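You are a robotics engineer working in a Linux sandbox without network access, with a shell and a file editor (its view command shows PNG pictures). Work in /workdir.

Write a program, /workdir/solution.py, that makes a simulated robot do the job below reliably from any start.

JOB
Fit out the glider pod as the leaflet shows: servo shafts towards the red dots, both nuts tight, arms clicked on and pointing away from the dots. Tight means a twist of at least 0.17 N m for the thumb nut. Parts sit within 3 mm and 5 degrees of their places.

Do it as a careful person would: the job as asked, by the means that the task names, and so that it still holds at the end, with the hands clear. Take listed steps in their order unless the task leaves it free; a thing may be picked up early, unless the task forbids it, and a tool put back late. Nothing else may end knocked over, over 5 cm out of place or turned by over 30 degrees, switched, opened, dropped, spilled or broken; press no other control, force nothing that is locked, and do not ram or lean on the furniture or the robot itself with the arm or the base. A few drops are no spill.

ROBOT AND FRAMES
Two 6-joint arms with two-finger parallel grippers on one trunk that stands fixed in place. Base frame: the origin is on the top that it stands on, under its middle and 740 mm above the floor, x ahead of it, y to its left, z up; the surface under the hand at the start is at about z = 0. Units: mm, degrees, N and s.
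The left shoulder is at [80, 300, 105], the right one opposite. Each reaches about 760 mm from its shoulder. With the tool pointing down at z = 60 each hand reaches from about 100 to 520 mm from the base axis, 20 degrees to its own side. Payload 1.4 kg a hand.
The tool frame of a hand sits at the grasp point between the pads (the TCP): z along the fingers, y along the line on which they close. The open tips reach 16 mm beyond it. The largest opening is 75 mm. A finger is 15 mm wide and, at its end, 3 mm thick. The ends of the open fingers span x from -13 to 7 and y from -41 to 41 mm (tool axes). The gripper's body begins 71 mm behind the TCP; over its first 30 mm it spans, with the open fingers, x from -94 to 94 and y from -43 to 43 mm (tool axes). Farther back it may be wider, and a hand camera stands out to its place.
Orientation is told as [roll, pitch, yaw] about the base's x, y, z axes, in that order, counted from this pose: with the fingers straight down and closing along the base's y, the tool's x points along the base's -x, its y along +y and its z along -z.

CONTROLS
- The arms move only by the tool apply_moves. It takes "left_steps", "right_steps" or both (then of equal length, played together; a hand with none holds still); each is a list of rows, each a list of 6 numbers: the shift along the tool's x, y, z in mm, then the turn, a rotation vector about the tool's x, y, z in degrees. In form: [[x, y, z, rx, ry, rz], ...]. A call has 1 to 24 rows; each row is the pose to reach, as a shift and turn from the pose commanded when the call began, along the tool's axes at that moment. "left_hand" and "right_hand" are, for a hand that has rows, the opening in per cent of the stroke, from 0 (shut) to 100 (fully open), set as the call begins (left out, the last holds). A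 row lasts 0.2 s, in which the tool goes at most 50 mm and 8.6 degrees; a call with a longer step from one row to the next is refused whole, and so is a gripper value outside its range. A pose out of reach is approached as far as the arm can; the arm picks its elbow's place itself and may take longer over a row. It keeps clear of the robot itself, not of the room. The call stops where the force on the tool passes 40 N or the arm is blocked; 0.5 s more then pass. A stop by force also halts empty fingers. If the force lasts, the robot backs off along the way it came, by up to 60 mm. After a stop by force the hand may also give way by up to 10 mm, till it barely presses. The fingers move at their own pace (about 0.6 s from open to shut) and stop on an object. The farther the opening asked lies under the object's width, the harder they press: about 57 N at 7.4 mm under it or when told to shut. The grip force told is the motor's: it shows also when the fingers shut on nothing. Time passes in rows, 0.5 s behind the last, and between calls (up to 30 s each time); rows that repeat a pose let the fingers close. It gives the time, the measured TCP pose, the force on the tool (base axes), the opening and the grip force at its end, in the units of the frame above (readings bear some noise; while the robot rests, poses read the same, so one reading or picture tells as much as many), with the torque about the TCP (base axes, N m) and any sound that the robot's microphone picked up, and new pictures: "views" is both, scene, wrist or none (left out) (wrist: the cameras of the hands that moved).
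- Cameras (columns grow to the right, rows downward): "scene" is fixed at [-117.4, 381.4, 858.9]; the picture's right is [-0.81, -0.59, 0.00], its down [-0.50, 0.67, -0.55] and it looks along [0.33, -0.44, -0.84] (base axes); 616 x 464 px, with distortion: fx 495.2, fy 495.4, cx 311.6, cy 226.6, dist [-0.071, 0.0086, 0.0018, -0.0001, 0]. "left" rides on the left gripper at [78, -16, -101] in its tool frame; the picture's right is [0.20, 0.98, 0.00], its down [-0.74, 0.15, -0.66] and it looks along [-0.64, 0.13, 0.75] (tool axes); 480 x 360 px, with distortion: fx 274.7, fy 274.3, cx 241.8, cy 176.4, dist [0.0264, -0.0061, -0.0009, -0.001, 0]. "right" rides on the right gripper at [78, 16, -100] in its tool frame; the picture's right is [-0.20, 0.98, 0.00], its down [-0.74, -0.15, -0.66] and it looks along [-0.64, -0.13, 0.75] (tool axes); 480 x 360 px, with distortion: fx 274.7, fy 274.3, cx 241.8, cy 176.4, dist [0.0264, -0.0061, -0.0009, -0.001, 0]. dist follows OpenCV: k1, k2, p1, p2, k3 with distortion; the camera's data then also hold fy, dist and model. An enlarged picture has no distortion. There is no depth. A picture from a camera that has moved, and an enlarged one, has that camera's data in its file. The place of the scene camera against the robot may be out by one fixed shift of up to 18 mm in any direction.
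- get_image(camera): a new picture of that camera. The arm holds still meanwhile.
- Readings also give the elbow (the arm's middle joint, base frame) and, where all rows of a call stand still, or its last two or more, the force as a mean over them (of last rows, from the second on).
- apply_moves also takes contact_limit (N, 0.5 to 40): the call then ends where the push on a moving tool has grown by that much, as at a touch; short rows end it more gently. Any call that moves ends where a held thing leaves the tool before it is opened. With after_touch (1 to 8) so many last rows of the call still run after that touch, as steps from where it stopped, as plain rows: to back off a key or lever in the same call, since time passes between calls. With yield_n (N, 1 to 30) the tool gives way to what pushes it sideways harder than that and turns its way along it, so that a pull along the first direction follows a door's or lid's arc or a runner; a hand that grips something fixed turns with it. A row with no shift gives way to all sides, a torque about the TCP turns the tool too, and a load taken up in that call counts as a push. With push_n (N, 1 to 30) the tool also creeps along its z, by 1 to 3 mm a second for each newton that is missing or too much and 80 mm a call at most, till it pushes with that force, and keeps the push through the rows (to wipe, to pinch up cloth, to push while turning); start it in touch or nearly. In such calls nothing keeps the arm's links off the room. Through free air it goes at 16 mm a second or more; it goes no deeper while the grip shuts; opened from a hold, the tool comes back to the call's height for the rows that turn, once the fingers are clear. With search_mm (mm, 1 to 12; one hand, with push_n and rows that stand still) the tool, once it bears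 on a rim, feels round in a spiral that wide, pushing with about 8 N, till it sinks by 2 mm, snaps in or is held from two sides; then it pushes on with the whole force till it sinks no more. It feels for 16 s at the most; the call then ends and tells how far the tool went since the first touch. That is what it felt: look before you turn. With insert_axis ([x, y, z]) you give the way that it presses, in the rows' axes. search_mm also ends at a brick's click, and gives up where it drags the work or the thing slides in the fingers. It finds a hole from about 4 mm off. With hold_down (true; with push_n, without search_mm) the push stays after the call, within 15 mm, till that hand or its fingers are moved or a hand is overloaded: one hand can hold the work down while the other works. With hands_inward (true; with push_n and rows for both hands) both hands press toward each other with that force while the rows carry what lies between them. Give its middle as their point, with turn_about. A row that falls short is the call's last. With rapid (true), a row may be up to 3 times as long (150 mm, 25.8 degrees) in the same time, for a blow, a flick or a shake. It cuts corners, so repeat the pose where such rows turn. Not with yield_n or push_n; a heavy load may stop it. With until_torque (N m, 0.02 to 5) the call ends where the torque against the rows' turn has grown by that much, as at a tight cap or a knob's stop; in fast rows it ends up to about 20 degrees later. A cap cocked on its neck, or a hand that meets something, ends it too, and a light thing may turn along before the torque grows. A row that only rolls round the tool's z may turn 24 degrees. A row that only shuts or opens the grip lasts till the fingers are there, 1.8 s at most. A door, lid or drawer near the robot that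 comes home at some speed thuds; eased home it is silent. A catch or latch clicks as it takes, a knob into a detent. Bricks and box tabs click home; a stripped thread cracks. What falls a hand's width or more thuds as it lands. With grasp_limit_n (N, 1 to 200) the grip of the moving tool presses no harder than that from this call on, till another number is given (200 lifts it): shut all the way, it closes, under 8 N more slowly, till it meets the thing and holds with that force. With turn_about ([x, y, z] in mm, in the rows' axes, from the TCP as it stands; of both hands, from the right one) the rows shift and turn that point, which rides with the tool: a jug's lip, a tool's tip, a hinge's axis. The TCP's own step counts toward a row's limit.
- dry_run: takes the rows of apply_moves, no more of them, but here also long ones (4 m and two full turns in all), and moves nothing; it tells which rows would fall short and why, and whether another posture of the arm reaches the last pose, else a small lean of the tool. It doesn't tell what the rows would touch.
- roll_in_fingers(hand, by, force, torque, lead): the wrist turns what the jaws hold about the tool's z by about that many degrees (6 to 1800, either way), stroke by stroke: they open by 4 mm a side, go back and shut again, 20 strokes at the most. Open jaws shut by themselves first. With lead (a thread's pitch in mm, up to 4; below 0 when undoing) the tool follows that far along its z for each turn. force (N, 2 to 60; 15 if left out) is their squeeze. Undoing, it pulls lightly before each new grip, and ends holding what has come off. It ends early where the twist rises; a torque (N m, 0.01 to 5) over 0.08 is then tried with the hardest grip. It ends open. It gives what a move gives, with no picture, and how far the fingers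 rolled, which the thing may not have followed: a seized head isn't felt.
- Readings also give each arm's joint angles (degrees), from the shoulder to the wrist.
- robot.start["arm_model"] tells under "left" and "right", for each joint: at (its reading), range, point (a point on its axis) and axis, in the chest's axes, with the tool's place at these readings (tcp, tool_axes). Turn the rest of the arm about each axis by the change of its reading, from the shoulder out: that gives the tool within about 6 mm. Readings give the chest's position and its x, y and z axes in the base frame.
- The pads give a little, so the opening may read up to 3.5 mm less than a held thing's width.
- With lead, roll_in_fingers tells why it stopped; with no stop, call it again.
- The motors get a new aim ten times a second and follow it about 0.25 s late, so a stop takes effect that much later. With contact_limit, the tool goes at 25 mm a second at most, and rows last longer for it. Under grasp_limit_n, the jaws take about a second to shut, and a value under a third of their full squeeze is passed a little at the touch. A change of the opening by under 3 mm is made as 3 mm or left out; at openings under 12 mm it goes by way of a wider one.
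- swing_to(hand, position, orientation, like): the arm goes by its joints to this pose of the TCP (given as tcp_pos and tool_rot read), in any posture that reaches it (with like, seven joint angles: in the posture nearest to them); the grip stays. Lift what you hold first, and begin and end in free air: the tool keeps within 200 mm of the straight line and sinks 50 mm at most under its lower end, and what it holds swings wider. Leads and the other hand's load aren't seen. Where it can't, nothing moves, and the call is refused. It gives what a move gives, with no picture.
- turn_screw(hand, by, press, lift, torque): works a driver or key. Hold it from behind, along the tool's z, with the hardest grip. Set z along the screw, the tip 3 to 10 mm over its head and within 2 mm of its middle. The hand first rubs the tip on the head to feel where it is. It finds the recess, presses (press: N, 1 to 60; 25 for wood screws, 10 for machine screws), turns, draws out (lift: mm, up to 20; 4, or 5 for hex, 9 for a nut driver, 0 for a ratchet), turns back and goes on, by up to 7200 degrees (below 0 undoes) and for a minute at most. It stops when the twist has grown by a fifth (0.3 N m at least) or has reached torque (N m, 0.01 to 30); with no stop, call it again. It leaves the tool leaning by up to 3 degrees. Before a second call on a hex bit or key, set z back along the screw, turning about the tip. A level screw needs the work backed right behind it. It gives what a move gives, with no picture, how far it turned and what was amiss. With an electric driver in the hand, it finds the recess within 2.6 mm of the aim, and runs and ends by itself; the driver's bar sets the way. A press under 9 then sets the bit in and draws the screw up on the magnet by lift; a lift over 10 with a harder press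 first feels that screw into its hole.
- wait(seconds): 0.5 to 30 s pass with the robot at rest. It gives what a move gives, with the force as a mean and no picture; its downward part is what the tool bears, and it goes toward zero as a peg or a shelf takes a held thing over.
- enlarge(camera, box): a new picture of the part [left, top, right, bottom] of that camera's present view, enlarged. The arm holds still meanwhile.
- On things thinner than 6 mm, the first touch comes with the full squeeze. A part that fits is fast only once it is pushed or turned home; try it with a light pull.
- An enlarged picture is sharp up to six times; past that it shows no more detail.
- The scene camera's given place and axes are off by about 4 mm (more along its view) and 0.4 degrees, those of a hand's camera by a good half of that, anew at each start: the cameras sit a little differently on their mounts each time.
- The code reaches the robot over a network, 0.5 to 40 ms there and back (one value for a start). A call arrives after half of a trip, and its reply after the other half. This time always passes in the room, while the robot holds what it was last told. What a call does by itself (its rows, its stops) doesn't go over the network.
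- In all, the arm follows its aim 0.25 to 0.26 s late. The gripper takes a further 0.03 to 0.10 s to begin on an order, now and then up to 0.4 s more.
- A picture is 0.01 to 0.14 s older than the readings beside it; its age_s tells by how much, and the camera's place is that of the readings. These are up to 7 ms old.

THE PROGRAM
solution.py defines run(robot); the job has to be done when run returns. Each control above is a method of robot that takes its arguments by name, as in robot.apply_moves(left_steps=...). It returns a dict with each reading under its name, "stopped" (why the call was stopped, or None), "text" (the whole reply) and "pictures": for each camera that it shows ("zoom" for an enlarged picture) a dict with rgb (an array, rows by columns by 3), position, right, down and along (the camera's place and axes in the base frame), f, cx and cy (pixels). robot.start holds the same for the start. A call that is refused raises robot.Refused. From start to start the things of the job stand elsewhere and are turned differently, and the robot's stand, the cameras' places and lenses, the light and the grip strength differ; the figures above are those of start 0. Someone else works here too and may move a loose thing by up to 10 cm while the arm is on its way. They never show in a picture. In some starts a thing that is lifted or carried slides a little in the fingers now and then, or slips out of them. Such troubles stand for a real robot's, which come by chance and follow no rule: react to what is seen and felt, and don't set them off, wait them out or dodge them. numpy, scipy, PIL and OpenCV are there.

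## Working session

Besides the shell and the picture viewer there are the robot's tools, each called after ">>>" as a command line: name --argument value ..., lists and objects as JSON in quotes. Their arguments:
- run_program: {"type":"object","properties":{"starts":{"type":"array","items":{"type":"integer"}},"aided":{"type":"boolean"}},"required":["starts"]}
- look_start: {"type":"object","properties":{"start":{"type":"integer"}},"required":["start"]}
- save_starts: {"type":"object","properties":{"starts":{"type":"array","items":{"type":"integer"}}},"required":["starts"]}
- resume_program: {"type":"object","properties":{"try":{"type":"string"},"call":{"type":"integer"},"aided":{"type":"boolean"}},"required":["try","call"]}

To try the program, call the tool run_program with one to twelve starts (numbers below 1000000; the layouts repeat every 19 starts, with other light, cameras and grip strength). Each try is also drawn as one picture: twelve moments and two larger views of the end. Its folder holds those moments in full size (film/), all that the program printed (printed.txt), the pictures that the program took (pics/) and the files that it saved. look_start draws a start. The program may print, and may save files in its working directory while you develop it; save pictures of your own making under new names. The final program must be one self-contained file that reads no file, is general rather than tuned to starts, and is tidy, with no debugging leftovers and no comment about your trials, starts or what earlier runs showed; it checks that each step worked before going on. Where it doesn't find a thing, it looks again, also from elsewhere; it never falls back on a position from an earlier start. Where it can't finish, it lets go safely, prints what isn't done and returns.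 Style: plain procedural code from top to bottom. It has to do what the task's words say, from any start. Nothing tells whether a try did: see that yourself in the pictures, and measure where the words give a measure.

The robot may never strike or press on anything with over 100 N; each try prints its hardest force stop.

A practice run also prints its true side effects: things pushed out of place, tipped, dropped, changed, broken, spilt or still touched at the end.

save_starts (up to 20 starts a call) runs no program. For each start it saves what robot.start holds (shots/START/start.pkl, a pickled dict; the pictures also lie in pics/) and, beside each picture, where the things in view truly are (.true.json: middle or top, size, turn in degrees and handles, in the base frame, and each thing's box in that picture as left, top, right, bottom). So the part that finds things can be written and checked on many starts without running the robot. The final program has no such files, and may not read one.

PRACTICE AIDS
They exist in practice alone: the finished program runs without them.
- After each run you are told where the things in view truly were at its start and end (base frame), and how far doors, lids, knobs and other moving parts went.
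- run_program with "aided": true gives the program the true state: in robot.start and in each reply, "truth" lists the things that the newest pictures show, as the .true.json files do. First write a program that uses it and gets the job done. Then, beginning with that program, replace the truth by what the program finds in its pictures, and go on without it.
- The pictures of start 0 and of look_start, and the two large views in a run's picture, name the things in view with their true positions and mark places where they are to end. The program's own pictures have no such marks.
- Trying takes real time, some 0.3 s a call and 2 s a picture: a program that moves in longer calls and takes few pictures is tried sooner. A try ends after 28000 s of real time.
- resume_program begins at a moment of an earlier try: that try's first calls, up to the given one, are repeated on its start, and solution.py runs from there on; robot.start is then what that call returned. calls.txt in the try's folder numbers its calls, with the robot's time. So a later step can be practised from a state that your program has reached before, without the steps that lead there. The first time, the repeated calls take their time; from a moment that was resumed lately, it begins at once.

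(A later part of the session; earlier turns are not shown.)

>>> run_program --starts '[302,321,340,359,378,397,416,435]'

```text
start 302: the program ran to its end; ended at 1370 s after 1408 calls; force stops 0; side effects: none; picture: runs/060_start302/film.png
truly, at the start (base frame, mm): standard servo middle [256.0, 293.0, 23.0], turned 45.0 degrees; standard servo middle [258.0, 108.0, 23.0], turned 21.0 degrees; clamp frame middle [314.0, -85.0, 18.0], turned -90.0 degrees; receiver battery middle [290.0, 211.0, 15.0], turned -170.0 degrees; servo arm middle [182.0, -243.0, 21.0], turned -90.0 degrees; servo arm middle [234.0, -243.0, 21.0], turned -90.0 degrees; servo arm middle [286.0, -243.0, 21.0], turned -90.0 degrees; top spar middle [294.0, 343.0, 15.0], turned 0.0 degrees; top spar middle [294.0, 374.0, 15.0], turned 0.0 degrees; trailing edge strip middle [294.0, 405.0, 18.0], turned 0.0 degrees; leading edge strip middle [294.0, 436.0, 20.0], turned 0.0 degrees; slotted spar middle [294.0, 467.0, 19.0], turned 0.0 degrees; slotted spar middle [294.0, 498.0, 19.0], turned 0.0 degrees; glider leaflet middle [527.0, 70.0, 133.0], turned -96.0 degrees; locating rod middle [401.0, 625.0, 23.0], turned -90.0 degrees; wing joiner rod middle [367.0, 625.0, 24.0], turned -90.0 degrees
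truly, at the end (base frame, mm): standard servo middle [185.0, 0.0, 53.0], turned -90.0 degrees; standard servo middle [185.0, 45.0, 53.0], turned -90.0 degrees; standard servo middle [185.0, -45.0, 53.0], turned -90.0 degrees; clamp frame middle [186.0, 0.0, 60.0], turned -90.0 degrees; receiver battery middle [185.0, 153.0, 57.0], turned 90.0 degrees; servo arm middle [185.0, -45.0, 76.0], turned -90.0 degrees; servo arm middle [185.0, 0.0, 76.0], turned -90.0 degrees; servo arm middle [185.0, 46.0, 76.0], turned -91.0 degrees; thumb nut middle [185.0, -90.0, 69.0], turned -49.0 degrees; thumb nut middle [185.0, 90.0, 69.0], turned -136.0 degrees; top spar middle [294.0, 374.0, 15.0], turned 0.0 degrees; trailing edge strip middle [294.0, 405.0, 18.0], turned 0.0 degrees; top spar middle [294.0, 343.0, 15.0], turned 0.0 degrees; leading edge strip middle [294.0, 436.0, 20.0], turned 0.0 degrees; slotted spar middle [294.0, 467.0, 19.0], turned 0.0 degrees; slotted spar middle [294.0, 498.0, 19.0], turned 0.0 degrees
The pod is fitted out.

start 321: the program ran to its end; ended at 1297 s after 1233 calls; force stops 0; side effects: none; picture: runs/060_start321/film.png
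truly, at the start (base frame, mm): standard servo middle [256.0, 293.0, 23.0], turned 45.0 degrees; standard servo middle [258.0, 108.0, 23.0], turned 21.0 degrees; standard servo middle [320.0, 121.0, 23.0], turned -161.0 degrees; clamp frame middle [314.0, -85.0, 18.0], turned -90.0 degrees; receiver battery middle [290.0, 211.0, 15.0], turned -170.0 degrees; servo arm middle [286.0, -243.0, 21.0], turned -90.0 degrees; thumb nut middle [121.0, -199.0, 7.0], turned -40.0 degrees; thumb nut middle [129.0, -355.0, 7.0], turned 127.0 degrees; top spar middle [294.0, 343.0, 15.0], turned 0.0 degrees; top spar middle [294.0, 374.0, 15.0], turned 0.0 degrees; trailing edge strip middle [294.0, 405.0, 18.0], turned 0.0 degrees; leading edge strip middle [294.0, 436.0, 20.0], turned 0.0 degrees; slotted spar middle [294.0, 467.0, 19.0], turned 0.0 degrees; slotted spar middle [294.0, 498.0, 19.0], turned 0.0 degrees; glider leaflet middle [527.0, 70.0, 133.0], turned -96.0 degrees; locating rod middle [401.0, 625.0, 23.0], turned -90.0 degrees
truly, at the end (base frame, mm): standard servo middle [185.0, 0.0, 53.0], turned -90.0 degrees; standard servo middle [185.0, 45.0, 53.0], turned -90.0 degrees; standard servo middle [185.0, -45.0, 53.0], turned -90.0 degrees; clamp frame middle [185.0, 1.0, 60.0], turned -90.0 degrees; receiver battery middle [186.0, 153.0, 57.0], turned 90.0 degrees; servo arm middle [185.0, 0.0, 76.0], turned -90.0 degrees; servo arm middle [185.0, -44.0, 76.0], turned -91.0 degrees; servo arm middle [184.0, 45.0, 76.0], turned -89.0 degrees; thumb nut middle [185.0, 90.0, 69.0], turned 53.0 degrees; top spar middle [294.0, 374.0, 15.0], turned 0.0 degrees; trailing edge strip middle [294.0, 405.0, 18.0], turned 0.0 degrees; top spar middle [294.0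, 343.0, 15.0], turned 0.0 degrees; leading edge strip middle [294.0, 436.0, 20.0], turned 0.0 degrees; slotted spar middle [294.0, 467.0, 19.0], turned 0.0 degrees; slotted spar middle [294.0, 498.0, 19.0], turned 0.0 degrees; wing joiner rod middle [367.0, 625.0, 24.0], turned -90.0 degrees
The pod is fitted out.

start 340: the program ran to its end; ended at 1263 s after 1162 calls; force stops 0; side effects: none; picture: runs/060_start340/film.png
truly, at the start (base frame, mm): standard servo middle [256.0, 293.0, 23.0], turned 45.0 degrees; standard servo middle [258.0, 108.0, 23.0], turned 21.0 degrees; standard servo middle [320.0, 121.0, 23.0], turned -161.0 degrees; clamp frame middle [314.0, -85.0, 18.0], turned -90.0 degrees; receiver battery middle [290.0, 211.0, 15.0], turned -170.0 degrees; servo arm middle [182.0, -243.0, 21.0], turned -90.0 degrees; servo arm middle [234.0, -243.0, 21.0], turned -90.0 degrees; servo arm middle [286.0, -243.0, 21.0], turned -90.0 degrees; thumb nut middle [121.0, -199.0, 7.0], turned -40.0 degrees; thumb nut middle [129.0, -355.0, 7.0], turned 127.0 degrees; top spar middle [294.0, 343.0, 15.0], turned 0.0 degrees; top spar middle [294.0, 374.0, 15.0], turned 0.0 degrees; trailing edge strip middle [294.0, 405.0, 18.0], turned 0.0 degrees; leading edge strip middle [294.0, 436.0, 20.0], turned 0.0 degrees; slotted spar middle [294.0, 467.0, 19.0], turned 0.0 degrees; slotted spar middle [294.0, 498.0, 19.0], turned 0.0 degrees
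truly, at the end (base frame, mm): standard servo middle [185.0, 0.0, 53.0], turned -90.0 degrees; standard servo middle [185.0, 45.0, 53.0], turned -90.0 degrees; standard servo middle [185.0, -45.0, 53.0], turned -90.0 degrees; clamp frame middle [186.0, 0.0, 60.0], turned -90.0 degrees; receiver battery middle [185.0, 153.0, 57.0], turned 90.0 degrees; servo arm middle [185.0, 0.0, 76.0], turned -89.0 degrees; servo arm middle [184.0, -45.0, 76.0], turned -90.0 degrees; servo arm middle [185.0, 45.0, 76.0], turned -90.0 degrees; thumb nut middle [185.0, -90.0, 69.0], turned -29.0 degrees; thumb nut middle [185.0, 90.0, 69.0], turned 84.0 degrees; top spar middle [294.0, 374.0, 15.0], turned 0.0 degrees; trailing edge strip middle [294.0, 405.0, 18.0], turned 0.0 degrees; top spar middle [294.0, 343.0, 15.0], turned 0.0 degrees; leading edge strip middle [294.0, 436.0, 20.0], turned 0.0 degrees; slotted spar middle [294.0, 467.0, 19.0], turned 0.0 degrees; slotted spar middle [294.0, 498.0, 19.0], turned 0.0 degrees
The pod is fitted out.

start 359: the program ran to its end; ended at 1298 s after 1237 calls; force stops 0; side effects: none; picture: runs/060_start359/film.png
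truly, at the start (base frame, mm): standard servo middle [256.0, 293.0, 23.0], turned 45.0 degrees; standard servo middle [258.0, 108.0, 23.0], turned 21.0 degrees; standard servo middle [320.0, 121.0, 23.0], turned -161.0 degrees; clamp frame middle [314.0, -85.0, 18.0], turned -90.0 degrees; receiver battery middle [290.0, 211.0, 15.0], turned -170.0 degrees; servo arm middle [182.0, -243.0, 21.0], turned -90.0 degrees; servo arm middle [234.0, -243.0, 21.0], turned -90.0 degrees; thumb nut middle [121.0, -199.0, 7.0], turned -40.0 degrees; thumb nut middle [129.0, -355.0, 7.0], turned 127.0 degrees; top spar middle [294.0, 343.0, 15.0], turned 0.0 degrees; top spar middle [294.0, 374.0, 15.0], turned 0.0 degrees; trailing edge strip middle [294.0, 405.0, 18.0], turned 0.0 degrees; leading edge strip middle [294.0, 436.0, 20.0], turned 0.0 degrees; slotted spar middle [294.0, 467.0, 19.0], turned 0.0 degrees; slotted spar middle [294.0, 498.0, 19.0], turned 0.0 degrees; glider leaflet middle [527.0, 70.0, 133.0], turned -96.0 degrees
truly, at the end (base frame, mm): standard servo middle [185.0, 0.0, 53.0], turned -90.0 degrees; standard servo middle [185.0, 45.0, 53.0], turned -90.0 degrees; standard servo middle [185.0, -45.0, 53.0], turned -90.0 degrees; clamp frame middle [185.0, 1.0, 60.0], turned -90.0 degrees; receiver battery middle [185.0, 152.0, 57.0], turned 90.0 degrees; servo arm middle [184.0, -45.0, 76.0], turned -89.0 degrees; servo arm middle [184.0, 0.0, 76.0], turned -89.0 degrees; servo arm middle [184.0, 45.0, 76.0], turned -89.0 degrees; thumb nut middle [185.0, -90.0, 69.0], turned -36.0 degrees; thumb nut middle [185.0, 90.0, 69.0], turned -75.0 degrees; top spar middle [294.0, 374.0, 15.0], turned 0.0 degrees; trailing edge strip middle [294.0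, 405.0, 18.0], turned 0.0 degrees; top spar middle [294.0, 343.0, 15.0], turned 0.0 degrees; leading edge strip middle [294.0, 436.0, 20.0], turned 0.0 degrees; slotted spar middle [294.0, 467.0, 19.0], turned 0.0 degrees; slotted spar middle [294.0, 498.0, 19.0], turned 0.0 degrees
The pod is fitted out.

start 378: the program ran to its end; ended at 1303 s after 1197 calls; force stops 0; side effects: none; picture: runs/060_start378/film.png
truly, at the start (base frame, mm): standard servo middle [256.0, 293.0, 23.0], turned 45.0 degrees; standard servo middle [258.0, 108.0, 23.0], turned 21.0 degrees; clamp frame middle [314.0, -85.0, 18.0], turned -90.0 degrees; receiver battery middle [290.0, 211.0, 15.0], turned -170.0 degrees; servo arm middle [182.0, -243.0, 21.0], turned -90.0 degrees; servo arm middle [234.0, -243.0, 21.0], turned -90.0 degrees; servo arm middle [286.0, -243.0, 21.0], turned -90.0 degrees; thumb nut middle [121.0, -199.0, 7.0], turned -40.0 degrees; thumb nut middle [129.0, -355.0, 7.0], turned 127.0 degrees; top spar middle [294.0, 343.0, 15.0], turned 0.0 degrees; top spar middle [294.0, 374.0, 15.0], turned 0.0 degrees; trailing edge strip middle [294.0, 405.0, 18.0], turned 0.0 degrees; leading edge strip middle [294.0, 436.0, 20.0], turned 0.0 degrees; slotted spar middle [294.0, 467.0, 19.0], turned 0.0 degrees; slotted spar middle [294.0, 498.0, 19.0], turned 0.0 degrees; glider leaflet middle [527.0, 70.0, 133.0], turned -96.0 degrees
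truly, at the end (base frame, mm): standard servo middle [185.0, 0.0, 53.0], turned -90.0 degrees; standard servo middle [185.0, 45.0, 53.0], turned -90.0 degrees; standard servo middle [185.0, -45.0, 53.0], turned -90.0 degrees; clamp frame middle [185.0, 1.0, 60.0], turned -90.0 degrees; receiver battery middle [186.0, 153.0, 57.0], turned 90.0 degrees; servo arm middle [185.0, -45.0, 76.0], turned -89.0 degrees; servo arm middle [184.0, 0.0, 76.0], turned -89.0 degrees; servo arm middle [185.0, 45.0, 76.0], turned -89.0 degrees; thumb nut middle [185.0, -90.0, 69.0], turned -35.0 degrees; thumb nut middle [185.0, 90.0, 69.0], turned -93.0 degrees; top spar middle [294.0, 374.0, 15.0], turned 0.0 degrees; trailing edge strip middle [294.0, 405.0, 18.0], turned 0.0 degrees; top spar middle [294.0, 343.0, 15.0], turned 0.0 degrees; leading edge strip middle [294.0, 436.0, 20.0], turned 0.0 degrees; slotted spar middle [294.0, 467.0, 19.0], turned 0.0 degrees; glider leaflet middle [527.0, 70.0, 133.0], turned -96.0 degrees
The pod is fitted out.

start 397: the program ran to its end; ended at 1299 s after 1207 calls; force stops 0; side effects: none; picture: runs/060_start397/film.png
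truly, at the start (base frame, mm): standard servo middle [256.0, 293.0, 23.0], turned 45.0 degrees; standard servo middle [258.0, 108.0, 23.0], turned 21.0 degrees; clamp frame middle [314.0, -85.0, 18.0], turned -90.0 degrees; receiver battery middle [290.0, 211.0, 15.0], turned -170.0 degrees; servo arm middle [182.0, -243.0, 21.0], turned -90.0 degrees; servo arm middle [234.0, -243.0, 21.0], turned -90.0 degrees; servo arm middle [286.0, -243.0, 21.0], turned -90.0 degrees; thumb nut middle [121.0, -199.0, 7.0], turned -40.0 degrees; thumb nut middle [129.0, -355.0, 7.0], turned 127.0 degrees; top spar middle [294.0, 343.0, 15.0], turned 0.0 degrees; top spar middle [294.0, 374.0, 15.0], turned 0.0 degrees; trailing edge strip middle [294.0, 405.0, 18.0], turned 0.0 degrees; leading edge strip middle [294.0, 436.0, 20.0], turned 0.0 degrees; slotted spar middle [294.0, 467.0, 19.0], turned 0.0 degrees; slotted spar middle [294.0, 498.0, 19.0], turned 0.0 degrees; glider leaflet middle [527.0, 70.0, 133.0], turned -96.0 degrees
truly, at the end (base frame, mm): standard servo middle [185.0, 0.0, 53.0], turned -90.0 degrees; standard servo middle [185.0, 45.0, 53.0], turned -90.0 degrees; standard servo middle [185.0, -45.0, 53.0], turned -90.0 degrees; clamp frame middle [185.0, 1.0, 60.0], turned -90.0 degrees; receiver battery middle [185.0, 152.0, 57.0], turned 90.0 degrees; servo arm middle [185.0, -45.0, 76.0], turned -89.0 degrees; servo arm middle [184.0, 1.0, 76.0], turned -91.0 degrees; servo arm middle [184.0, 45.0, 76.0], turned -90.0 degrees; thumb nut middle [185.0, -90.0, 69.0], turned -35.0 degrees; thumb nut middle [185.0, 90.0, 69.0], turned -92.0 degrees; top spar middle [294.0, 374.0, 15.0], turned 0.0 degrees; trailing edge strip middle [294.0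, 405.0, 18.0], turned 0.0 degrees; top spar middle [294.0, 343.0, 15.0], turned 0.0 degrees; leading edge strip middle [294.0, 436.0, 20.0], turned 0.0 degrees; slotted spar middle [294.0, 467.0, 19.0], turned 0.0 degrees; slotted spar middle [294.0, 498.0, 19.0], turned 0.0 degrees
The pod is fitted out.

start 416: the program ran to its end; ended at 1353 s after 1197 calls; force stops 0; side effects: none; picture: runs/060_start416/film.png
truly, at the start (base frame, mm): standard servo middle [256.0, 293.0, 23.0], turned 45.0 degrees; standard servo middle [258.0, 108.0, 23.0], turned 21.0 degrees; standard servo middle [320.0, 121.0, 23.0], turned -161.0 degrees; receiver battery middle [290.0, 211.0, 15.0], turned -170.0 degrees; servo arm middle [182.0, -243.0, 21.0], turned -90.0 degrees; servo arm middle [234.0, -243.0, 21.0], turned -90.0 degrees; servo arm middle [286.0, -243.0, 21.0], turned -90.0 degrees; thumb nut middle [121.0, -199.0, 7.0], turned -40.0 degrees; thumb nut middle [129.0, -355.0, 7.0], turned 127.0 degrees; top spar middle [294.0, 343.0, 15.0], turned 0.0 degrees; top spar middle [294.0, 374.0, 15.0], turned 0.0 degrees; trailing edge strip middle [294.0, 405.0, 18.0], turned 0.0 degrees; leading edge strip middle [294.0, 436.0, 20.0], turned 0.0 degrees; slotted spar middle [294.0, 467.0, 19.0], turned 0.0 degrees; slotted spar middle [294.0, 498.0, 19.0], turned 0.0 degrees; glider leaflet middle [527.0, 70.0, 133.0], turned -96.0 degrees
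truly, at the end (base frame, mm): standard servo middle [185.0, 0.0, 53.0], turned -90.0 degrees; standard servo middle [185.0, 45.0, 53.0], turned -90.0 degrees; standard servo middle [185.0, -45.0, 53.0], turned -90.0 degrees; clamp frame middle [186.0, 0.0, 60.0], turned -90.0 degrees; receiver battery middle [186.0, 152.0, 57.0], turned 90.0 degrees; servo arm middle [185.0, 0.0, 76.0], turned -89.0 degrees; servo arm middle [185.0, -45.0, 76.0], turned -90.0 degrees; servo arm middle [185.0, 45.0, 76.0], turned -89.0 degrees; thumb nut middle [185.0, -90.0, 69.0], turned -36.0 degrees; thumb nut middle [185.0, 90.0, 69.0], turned -106.0 degrees; top spar middle [294.0, 374.0, 15.0], turned 0.0 degrees; trailing edge strip middle [294.0, 405.0, 18.0], turned 0.0 degrees; top spar middle [294.0, 343.0, 15.0], turned 0.0 degrees; leading edge strip middle [294.0, 436.0, 20.0], turned 0.0 degrees; slotted spar middle [294.0, 467.0, 19.0], turned 0.0 degrees; slotted spar middle [294.0, 498.0, 19.0], turned 0.0 degrees
The pod is fitted out.

start 435: the program ran to its end; ended at 2167 s after 2008 calls; force stops 0; side effects: none; picture: runs/060_start435/film.png
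truly, at the start (base frame, mm): standard servo middle [256.0, 293.0, 23.0], turned 45.0 degrees; standard servo middle [258.0, 108.0, 23.0], turned 21.0 degrees; standard servo middle [320.0, 121.0, 23.0], turned -161.0 degrees; clamp frame middle [314.0, -85.0, 18.0], turned -90.0 degrees; receiver battery middle [290.0, 211.0, 15.0], turned -170.0 degrees; servo arm middle [182.0, -243.0, 21.0], turned -90.0 degrees; servo arm middle [234.0, -243.0, 21.0], turned -90.0 degrees; thumb nut middle [121.0, -199.0, 7.0], turned -40.0 degrees; thumb nut middle [129.0, -355.0, 7.0], turned 127.0 degrees; top spar middle [294.0, 343.0, 15.0], turned 0.0 degrees; top spar middle [294.0, 374.0, 15.0], turned 0.0 degrees; trailing edge strip middle [294.0, 405.0, 18.0], turned 0.0 degrees; leading edge strip middle [294.0, 436.0, 20.0], turned 0.0 degrees; slotted spar middle [294.0, 467.0, 19.0], turned 0.0 degrees; slotted spar middle [294.0, 498.0, 19.0], turned 0.0 degrees; glider leaflet middle [527.0, 70.0, 133.0], turned -96.0 degrees
truly, at the end (base frame, mm): standard servo middle [185.0, 0.0, 53.0], turned -90.0 degrees; standard servo middle [185.0, 45.0, 53.0], turned -90.0 degrees; standard servo middle [185.0, -45.0, 53.0], turned -90.0 degrees; clamp frame middle [185.0, 1.0, 60.0], turned -90.0 degrees; receiver battery middle [185.0, 152.0, 57.0], turned 90.0 degrees; servo arm middle [185.0, 1.0, 76.0], turned -91.0 degrees; servo arm middle [184.0, -44.0, 76.0], turned -91.0 degrees; servo arm middle [184.0, 45.0, 76.0], turned -90.0 degrees; thumb nut middle [185.0, 90.0, 69.0], turned 129.0 degrees; top spar middle [294.0, 374.0, 15.0], turned 0.0 degrees; trailing edge strip middle [294.0, 405.0, 18.0], turned 0.0 degrees; top spar middle [294.0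, 343.0, 15.0], turned 0.0 degrees; leading edge strip middle [294.0, 436.0, 20.0], turned 0.0 degrees; slotted spar middle [294.0, 467.0, 19.0], turned 0.0 degrees; slotted spar middle [294.0, 498.0, 19.0], turned 0.0 degrees; glider leaflet middle [527.0, 70.0, 133.0], turned -96.0 degrees
The pod is fitted out.
```

```bash
cd /workdir && python tmp/sm.py 060 900; for s in 302 435; do echo == $s; grep -n -E "WAY.*nut|around|lie |dragged|pick |put |near |survey|find_again|tumbled|^CK" runs/060_start$s/log.txt | awk '/WAY.*nut/{c++} c>=2' | head -90 | cut -c1-190; done
```

```text
302 The pod is fitted out. ::  |s#144L  |s#209L  |s#258L relay  |s#288L  |f#327R  |n#434R PICK!  |n#593R  |n#773R/-37 relay  |n#859R relay  |n#955L g  |a#1129R  |a#1193R  |a#1251R  |b#1331L
321 The pod is fitted out. ::  |s#143L  |s#203L  |s#252L relay  |s#282L  |f#331R  |n#444R  |n#620R/-37 relay  |n#715R relay  |n#807L g  |a#986R  |a#1037R  |a#1092R  |b#1154L
340 The pod is fitted out. ::  |s#140L  |s#200L  |s#241L relay  |s#270L  |f#307R  |n#404R  |n#582R/-37 relay  |n#676R relay  |n#770L g  |a#930R  |a#982R  |a#1027R  |b#1095L
359 The pod is fitted out. ::  |s#143L  |s#199L  |s#248L relay  |s#278L  |f#327R  |n#442R  |n#637R/-37 relay  |n#728R relay  |n#826L g  |a#1003R  |a#1064R  |a#1111R  |b#1170L
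378 The pod is fitted out. ::  |s#146L  |s#210L  |s#251L relay  |s#280L  |f#329R  |n#427R  |n#593R/-37 relay  |n#686R relay  |n#783L g  |a#954R  |a#1015R  |a#1065R  |b#1132L
397 The pod is fitted out. ::  |s#143L  |s#211L  |s#248L relay  |s#277L  |f#314R  |n#413R  |n#608R/-37 relay  |n#689R relay  |n#785L g  |a#957R  |a#1008R  |a#1060R  |b#1138L
416 The pod is fitted out. ::  |s#143L  |s#205L  |s#242L relay  |s#272L  |f#311R  |n#404R  |n#578R/-37 relay  |n#672R relay  |n#767L re g  |a#956R  |a#1018R  |a#1062R  |b#1124L
435 The pod is fitted out. ::  |s#145L  |s#214L  |s#263L relay  |s#293L  |f#330R  |n#430R  |n#617R/-37 relay PICK! survey survey  |n#709R/-37 relay PICK! survey survey  |n#797R/-37 relay PICK! survey survey  |n#884R/-37 relay PICK! survey survey  |n#988R/-37 relay PICK! survey survey  |n#1076R/-37 relay PICK! survey survey  |n#1164R/-37 relay  |n#1264R relay  |n#1357L g  |a#1522R re re re re CLICK!  |a#1735R re  |a#1826R  |a#1876R  |b#1941L
== 302
218:WAY #593 nut right 24 0 True o43 [  65.51 -118.15    2.06] -176.98 
219:    v85 find_again sh 0.76 67 [-0.69 -0.26 -2.21  0.   -0.    0.  ]
220:    v85 find_again sh 0.75 66 [-0.78 -0.27 -2.43  0.   -0.    0.  ]
221:    v85 find_again sh 0.70 62 [ 1.26 -0.13  3.39  0.   -0.   -0.  ]
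222:  #598 near True [ 78.5 -11.3 135.1  55.9  91.1  52.5] [ 1.29 -0.27 -0.86 -0.03  0.15 -0.11] F [-0.2  0.8  1.7] M [-0.06  0.05 -0.01] w 43.20 0.10 t 482.70
223:    v86 find_again sh 0.92 81 [ 0.69 -0.84  0.62  0.   -0.    0.  ]
224:    v86 find_again sh 0.93 82 [ 0.7  -0.84  0.62  0.   -0.    0.  ]
225:    v86 find_again sh 0.93 82 [ 0.4  -0.07  0.96  0.   -0.    0.  ]
235:  #608 pick True  F [ 1.6 -1.  -0.6] M [ 0.04 -0.03  0.01] w 23.80 50.80 t 489.40
303:CK 728
304:WAY #773 nut right 24 -37 False o43 [ 138.02 -359.61   -2.  ] 81.33 
305:    v93 find_again sh 0.72 63 [ 3.41  2.86  9.73 -0.    0.   -0.01]
306:    v93 find_again sh 0.73 64 [ 3.41  2.86  9.71 -0.    0.   -0.01]
307:    v93 find_again sh 0.70 62 [-0.22  0.13 -6.65  0.    0.    0.01]
308:  #779 near True [-26.3  11.9 131.6  73.5  95.8  -8.9] [ 1.86 -0.39 -1.05  0.29 -0.09  0.38] F [0.8 0.  1.2] M [-0.01  0.06 -0.05] w 43.20 0.00 t 750.20
309:    v94 find_again sh 0.74 65 [ 0.54 -2.26  6.17  0.    0.   -0.01]
310:    v94 find_again sh 0.74 65 [ 0.54 -2.26  6.18  0.    0.   -0.01]
311:    v94 find_again sh 0.74 65 [-0.36  0.03 -4.58  0.    0.    0.  ]
312:  #783 near True [-26.5  13.1 131.1  73.2  95.4  -9.1] [ 0.32 -0.35  1.13 -0.32  0.24  0.32] F [-3.1  1.3 -0.3] M [-0.02 -0.03 -0.07] w 43.20 0.00 t 752.00
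313:    v95 find_again sh 0.74 65 [ 0.64 -0.21  5.89  0.    0.   -0.01]
314:    v95 find_again sh 0.74 65 [ 0.64 -0.21  5.89  0.    0.   -0.01]
315:    v95 find_again sh 0.74 65 [-0.29  0.08 -4.41  0.    0.    0.  ]
325:  #793 pick True  F [-0.7  0.2 -1.4] M [-0.03  0.01  0.04] w 23.00 51.10 t 758.10
335:    v98 find_again sh 0.75 66 [ 0.65  0.03  6.21  0.    0.   -0.01]
336:    v98 find_again sh 0.74 65 [ 0.65  0.03  6.21  0.    0.   -0.01]
337:    v98 find_again sh 0.74 65 [-0.39  0.02 -4.92  0.    0.    0.  ]
338:  #806 put True at [ 195. -360.    0.]  F [-0.3  0.1 -0.2] M [ 0.   -0.02  0.05] w 36.00 0.00 t 769.60
339:WAY #859 nut right 24 0 False o43 [ 193.72 -358.9     1.  ] 76.12 
340:    v99 find_again sh 0.77 68 [-0.33  1.18  3.78  0.    0.   -0.01]
341:    v99 find_again sh 0.77 68 [-0.23  1.15  3.99  0.    0.   -0.01]
342:    v99 find_again sh 0.77 68 [ 1.96 -0.71  3.63  0.    0.   -0.01]
343:  #864 near True [-41.7 -25.2 144.5  60.8  91.3  59.7] [ 0.14 -0.35 -0.76 -0.31 -0.07  0.33] F [0.5 1.8 1.2] M [ 0.03  0.06 -0.03] w 42.80 0.00 t 783.10
344:    v100 find_again sh 0.92 81 [ 1.06 -0.54  0.25  0.   -0.    0.  ]
345:    v100 find_again sh 0.92 81 [ 1.08 -0.55  0.28  0.   -0.    0.  ]
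346:    v100 find_again sh 0.93 82 [ 0.25 -0.14  0.63  0.   -0.    0.  ]
356:  #874 pick True  F [-0.4 -0.2 -2. ] M [ 0.02 -0.01  0.02] w 23.80 51.20 t 789.50
368:    v103 find_again sh 0.83 73 [ 0.63  0.03  0.64 -0.   -0.   -0.  ]
369:    v103 find_again sh 0.82 72 [ 0.63  0.03  0.64 -0.   -0.   -0.  ]
370:    v103 find_again sh 0.80 70 [ 0.41 -0.21  0.89 -0.   -0.   -0.  ]
371:  #889 put True at [  90. -150.    0.]  F [ 0.2  0.  -0.2] M [ 0.01 -0.06  0.  ] w 36.40 0.10 t 810.50
372:WAY #955 nut left 24 0 True o43 [  90.59 -149.31    1.  ] -56.17 
373:    v104 find_again sh 0.77 68 [ 1.55 -0.09 -2.09 -0.    0.    0.  ]
374:    v104 find_again sh 0.78 69 [ 1.55 -0.08 -2.14 -0.    0.    0.  ]
375:    v104 find_again sh 0.78 69 [-0.3  -0.47  1.64 -0.   -0.   -0.  ]
376:  #961 near True [ 80.5  40.8  68.2  71.6  89.9 101.6] [-0.35 -1.63 -1.34  0.14  0.23 -0.11] F [-0.6  4.3 -0.6] M [0.02 0.   0.04] w 42.80 0.00 t 831.60
377:    v105 find_again sh 0.84 74 [-0.52  0.68  0.32 -0.    0.    0.  ]
378:    v105 find_again sh 0.83 73 [-0.53  0.69  0.31 -0.    0.    0.  ]
379:    v105 find_again sh 0.84 74 [-0.03 -1.04  2.01 -0.    0.   -0.  ]
389:  #971 pick True  F [-0.2  0.3 -0.8] M [ 0.   -0.01  0.  ] w 22.70 51.20 t 837.90
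454:CK 1090
455:  #1093 near True [ 60.3   4.3 104.8  70.6  91.5  -3.8] [ 0.18  0.44 -0.92  0.16  0.21 -0.07] F [0.5 1.  2. ] M [0.   0.02 0.06] w 43.60 0.00 t 1099.80
481:    v113 find_again sh 0.94 94 [-1.16  0.52  1.5   0.    0.    0.1 ]
482:    v113 find_again sh 0.94 94 [-1.15  0.51  1.47  0.    0.    0.07]
483:    v113 find_again sh 0.94 94 [ 0.07  0.16  0.19  0.    0.   -0.05]
484:    v113 find_again sh 0.94 94 [ 0.08  0.13  0.13  0.    0.   -0.14]
485:  #1134 near True [ 18.8 -17.1 136.4  60.7  91.3  14.9] [ 0.04 -0.65 -0.07 -0.07  0.05 -0.11] F [ 0.7 -0.4  1.2] M [-0.06  0.02 -0.03] w 31.00 0.10 t 1135.50
486:    v114 find_again sh 0.95 95 [ 0.31  0.51 -1.13  0.    0.   -0.08]
487:    v114 find_again sh 0.95 95 [ 0.33  0.49 -1.16  0.    0.   -0.12]
488:    v114 find_again sh 0.95 95 [ 0.15  0.11 -0.02  0.    0.    0.02]
494:  #1144 pick True  F [-0.6 -1.  -0.1] M [ 0.02 -0.04  0.03] w 11.20 51.20 t 1141.60
536:CK 1187
538:    v123 find_again sh 0.93 93 [-0.2   0.69  0.42  0.    0.    0.47]
539:    v123 find_again sh 0.93 93 [-0.2   0.69  0.44  0.    0.    0.48]
540:    v123 find_again sh 0.93 93 [-0.04  0.17  0.41  0.    0.    0.01]
541:  #1198 near True [ 15.   -5.3 126.8  58.3  91.4  11.3] [ 0.   -0.58 -1.39 -0.07  0.07  0.07] F [1.1 1.5 2.4] M [ 0.01  0.05 -0.04] w 30.20 0.00 t 1184.40
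542:    v124 find_again sh 0.94 94 [-0.42  0.08 -0.83  0.    0.    0.04]
543:    v124 find_again sh 0.95 95 [-0.39  0.07 -0.87  0.    0.    0.04]
544:    v124 find_again sh 0.95 95 [-0.11  0.09  0.49  0.    0.   -0.34]
550:  #1208 pick True  F [-0.7 -0.2 -1. ] M [0.01 0.01 0.04] w 11.20 50.90 t 1190.40
592:CK 1251
594:    v133 find_again sh 0.92 92 [-2.18 -1.05 -1.64  0.    0.   -0.01]
595:    v133 find_again sh 0.93 93 [-2.18 -1.05 -1.65  0.    0.   -0.02]
596:    v133 find_again sh 0.92 92 [ 0.31  0.08 -0.2   0.    0.   -0.13]
597:  #1257 near True [ 12.9   4.6 116.7  57.1  92.1   9. ] [-1.08  0.39 -1.9  -0.03 -0.69 -0.04] F [3.9 1.5 2.3] M [-0.04  0.07 -0.01] w 30.20 0.10 t 1231.40
598:    v134 find_again sh 0.92 92 [ 0.11  0.62 -0.83  0.    0.    0.31]
599:    v134 find_again sh 0.94 94 [ 0.1   0.62 -0.82  0.    0.    0.29]
600:    v134 find_again sh 0.95 95 [ 0.45 -0.09 -0.49  0.    0.   -0.42]
601:    v134 find_again sh 0.94 94 [ 0.39 -0.05 -0.37  0.    0.   -0.28]
607:  #1267 pick True  F [ 0.2  0.  -1.4] M [ 0.02  0.02 -0.02] w 11.20 51.30 t 1237.50
649:CK 1313
651:    v143 find_again sh 0.98 94 [-0.74 -1.11 -6.49  0.    0.01 -0.09]
652:    v143 find_again sh 0.97 93 [-0.74 -1.11 -6.49  0.    0.01 -0.09]
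653:    v143 find_again sh 0.97 93 [ 0.82  0.23 -1.34  0.    0.01 -0.11]
654:    v143 find_again sh 0.98 94 [ 3.78  0.76 -7.24  0.    0.01  0.04]
655:  #1336 near True [ 16.7   6.5 114.3  60.2  90.7  25.5] [-2.05 -0.31 -2.54  0.11 -0.23 -0.26] F [ 2.6 -1.6  2.1] M [0.   0.07 0.  ] w 47.90 0.10 t 1294.50
656:    v144 find_again sh 0.99 95 [-0.33 -0.88  0.36  0.    0.01 -0.05]
657:    v144 find_again sh 1.00 96 [-0.34 -0.88  0.38  0.    0.01 -0.05]
658:    v144 find_again sh 0.99 95 [ 3.15  0.74 -4.12  0.    0.01  0.29]
659:    v144 find_again sh 1.00 96 [ 1.11  0.19 -1.17  0.    0.01 -0.12]
665:  #1346 pick True  F [ 0.4  0.7 -1.9] M [-0.04 -0.02 -0.04] w 28.40 51.10 t 1300.70
== 435
289:WAY #617 nut right 24 -37 False o43 [ 137.96 -361.29   -2.  ] 110.00 
290:    v86 find_again sh 0.41 36 [ 4.41 -0.4  11.82 -0.   -0.   -0.02]
291:    v86 find_again sh 0.41 36 [ 4.41 -0.4  11.8  -0.   -0.   -0.02]
292:    v86 find_again sh 0.42 37 [ 1.39  0.18  8.96 -0.   -0.   -0.01]
293:  #621 pick False  F [ 1.3 -0.3 -0.2] M [ 0.04  0.   -0.03] w 42.90 0.00 t 695.10
294:  around [('battery', 286, 218, 1), ('arm', 250, -241, 20), ('arm', 199, -241, 18), ('nut?', 524, -34, 3), ('arm', 303, -240, 18)]
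295:CK 621
296:  survey left
297:  survey right
298:    lie search 3 nut up sh 0.87 at [ 138. -358.    0.]
299:    lie examine 3 nut up sh 0.88 at [ 138. -358.    0.]
302:WAY #709 nut right 24 -37 False o43 [ 137.8  -358.25   -0.19] -133.99 
303:    v103 find_again sh 0.48 42 [-0.55 -1.64  9.79 -0.    0.   -0.01]
304:    v103 find_again sh 0.47 41 [-0.55 -1.63  9.84 -0.    0.   -0.01]
305:    v103 find_again sh 0.47 41 [-0.13 -1.21  8.72 -0.    0.   -0.01]
306:  #713 pick False  F [-0.2 -1.3  0.8] M [ 0.01 -0.02 -0.03] w 42.90 0.20 t 794.60
307:  around [('battery', 286, 218, 0), ('arm', 250, -241, 18), ('arm', 199, -241, 18), ('nut?', 524, -34, 3), ('arm', 302, -240, 18)]
308:CK 713
309:  survey left
310:  survey right
311:    lie search 3 nut up sh 0.87 at [ 138. -358.    0.]
312:    lie examine 3 nut up sh 0.87 at [ 138. -358.    0.]
315:WAY #797 nut right 24 -37 False o43 [ 137.67 -358.44    0.36] -25.00 
316:    v120 find_again sh 0.40 35 [-1.41  0.78  8.9   0.    0.   -0.01]
317:    v120 find_again sh 0.40 35 [-1.4   0.77  8.86  0.    0.   -0.01]
318:    v120 find_again sh 0.41 36 [-0.58  0.08  8.42  0.    0.   -0.01]
319:  #801 pick False  F [0.2 1.2 0.2] M [-0.02 -0.01 -0.05] w 42.60 0.00 t 893.40
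320:  around [('battery', 286, 218, 0), ('arm', 250, -241, 18), ('arm', 198, -241, 19), ('nut?', 524, -34, 3), ('arm', 302, -240, 18)]
321:CK 801
322:  survey left
323:  survey right
324:    lie search 3 nut up sh 0.88 at [ 137. -358.    0.]
325:    lie examine 3 nut up sh 0.88 at [ 137. -358.    0.]
328:WAY #884 nut right 24 -37 False o43 [ 136.96 -358.83    0.43] -5.00 
329:    v137 find_again sh 0.47 41 [-0.45  1.4   8.8   0.    0.   -0.01]
330:    v137 find_again sh 0.48 42 [-0.45  1.4   8.8   0.    0.   -0.01]
331:    v137 find_again sh 0.48 42 [ 1.38  2.2   8.28  0.    0.   -0.01]
332:  #888 pick False  F [-0.2  0.2  0.4] M [ 0.02 -0.01 -0.05] w 43.20 0.00 t 989.10
333:  around [('battery', 286, 218, 0), ('arm', 250, -241, 18), ('arm', 198, -241, 19), ('nut?', 524, -34, 3), ('arm', 302, -240, 18), ('battery?', 176, 38, 10)]
334:CK 888
335:  survey left
336:  survey right
337:    lie search 3 nut up sh 0.87 at [ 137. -358.    0.]
338:    lie examine 3 nut up sh 0.87 at [ 137. -358.    0.]
341:WAY #988 nut right 24 -37 False o33 [ 136.42 -357.06    3.88] 6.00 
342:    v154 find_again sh 0.48 42 [ 0.19 -0.57  5.78  0.   -0.   -0.01]
343:    v154 find_again sh 0.48 42 [ 0.19 -0.57  5.78  0.   -0.   -0.01]
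344:    v154 find_again sh 0.48 42 [ 2.19  1.21  7.8   0.   -0.   -0.01]
345:  #992 pick False  F [0.4 0.8 0.5] M [-0.03  0.01  0.01] w 33.30 0.00 t 1086.50
346:  around [('battery', 286, 218, 0), ('arm', 250, -241, 18), ('arm', 198, -241, 19), ('nut?', 524, -34, 3), ('arm', 302, -240, 18), ('battery?', 176, 38, 10), ('nut?', 527, -58, 2)]
347:CK 992
348:  survey left
349:    lie search 3 nut (0, 35, 0) sh 0.00 at [444. 483.   3.]
350:  survey right
351:    lie search 3 nut up sh 0.88 at [ 138. -358.    0.]
352:    lie examine 3 nut up sh 0.89 at [ 138. -358.    0.]
355:WAY #1076 nut right 24 -37 False o43 [ 137.63 -358.39    0.28] -176.00 
356:    v171 find_again sh 0.50 44 [ 0.8  -1.17  8.78 -0.   -0.   -0.01]
357:    v171 find_again sh 0.49 43 [ 0.8  -1.17  8.78 -0.   -0.   -0.01]
358:    v171 find_again sh 0.49 43 [ 0.42 -0.71  8.15 -0.   -0.   -0.01]
359:  #1080 pick False  F [-0.7  0.1  0.4] M [-0.03 -0.01 -0.01] w 42.90 0.10 t 1188.50
360:  around [('battery', 286, 218, 0), ('arm', 250, -242, 20), ('arm', 198, -241, 19), ('nut?', 524, -34, 3), ('arm', 302, -240, 18), ('battery?', 176, 38, 10), ('nut?', 527, -58, 2)]
361:CK 1080
362:  survey left
363:  survey right
364:    lie search 3 nut up sh 0.87 at [ 138. -358.    0.]
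365:    lie examine 3 nut up sh 0.87 at [ 138. -358.    0.]
368:WAY #1164 nut right 24 -37 False o43 [ 137.69 -356.89    2.7 ] -150.00 
369:    v188 find_again sh 0.53 47 [ 0.8  -0.33  6.67 -0.    0.   -0.01]
370:    v188 find_again sh 0.52 46 [ 0.8  -0.33  6.66 -0.    0.   -0.01]
371:    v188 find_again sh 0.53 47 [-1.11 -1.13  7.63 -0.    0.   -0.01]
373:  #1169 near True [-46.   11.5 129.3  75.2  87.9  -0.3] [-0.3   1.4  -9.42 -1.02 -1.88 -0.4 ] F [-0.2  0.5  0.9] M [0.03 0.03 0.01] w 42.60 0.00 t 1289.60
374:    v189 find_again sh 0.57 50 [-1.04  1.61  6.93 -0.   -0.   -0.01]
375:    v189 find_again sh 0.57 50 [-1.04  1.61  6.93 -0.   -0.   -0.01]
376:    v189 find_again sh 0.52 46 [ 0.18 -0.24 -4.19 -0.   -0.    0.  ]
378:  #1173 near True [-45.9  12.6 129.9  74.7  88.3   0.1] [ 0.72  0.63 -4.14 -0.43 -0.83 -0.09] F [-0.2 -0.2  0.5] M [0.05 0.   0.03] w 42.60 0.00 t 1291.30
379:    v190 find_again sh 0.50 44 [-0.91  0.25  6.44 -0.    0.   -0.01]
380:    v190 find_again sh 0.50 44 [-0.91  0.25  6.44 -0.    0.   -0.01]
381:    v190 find_again sh 0.53 47 [ 0.32 -0.24 -4.85  0.   -0.    0.  ]
391:  #1183 pick True  F [ 0.5  0.5 -1.3] M [ 0.04  0.   -0.02] w 22.90 51.30 t 1297.90
401:    v193 find_again sh 0.48 42 [-0.56 -0.01  6.99 -0.   -0.   -0.01]
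402:    v193 find_again sh 0.47 41 [-0.56 -0.01  7.   -0.   -0.   -0.01]
403:    v193 find_again sh 0.45 40 [-0.45 -0.84  4.05 -0.   -0.   -0.  ]
404:  #1196 put False at [ 180. -360.    0.]  F [-0.8  0.1 -1.5] M [0.01 0.01 0.01] w 35.70 0.00 t 1310.70
406:    lie search 3 nut up sh 0.85 at [ 177. -359.    0.]
407:    lie examine 1 nut up sh 0.99 at [ 178. -357.    0.]
410:  around [('battery', 286, 218, 0), ('arm', 250, -242, 20), ('arm', 198, -241, 19), ('nut?', 524, -34, 3), ('arm', 302, -240, 18), ('battery?', 176, 38, 10), ('nut?', 527, -58, 2), ('nut
411:CK 1221
412:WAY #1264 nut right 24 0 False o43 [ 177.35 -357.72    1.71] 31.99 
413:    v198 find_again sh 0.74 65 [ 0.65 -0.51 -0.35 -0.    0.    0.  ]
```

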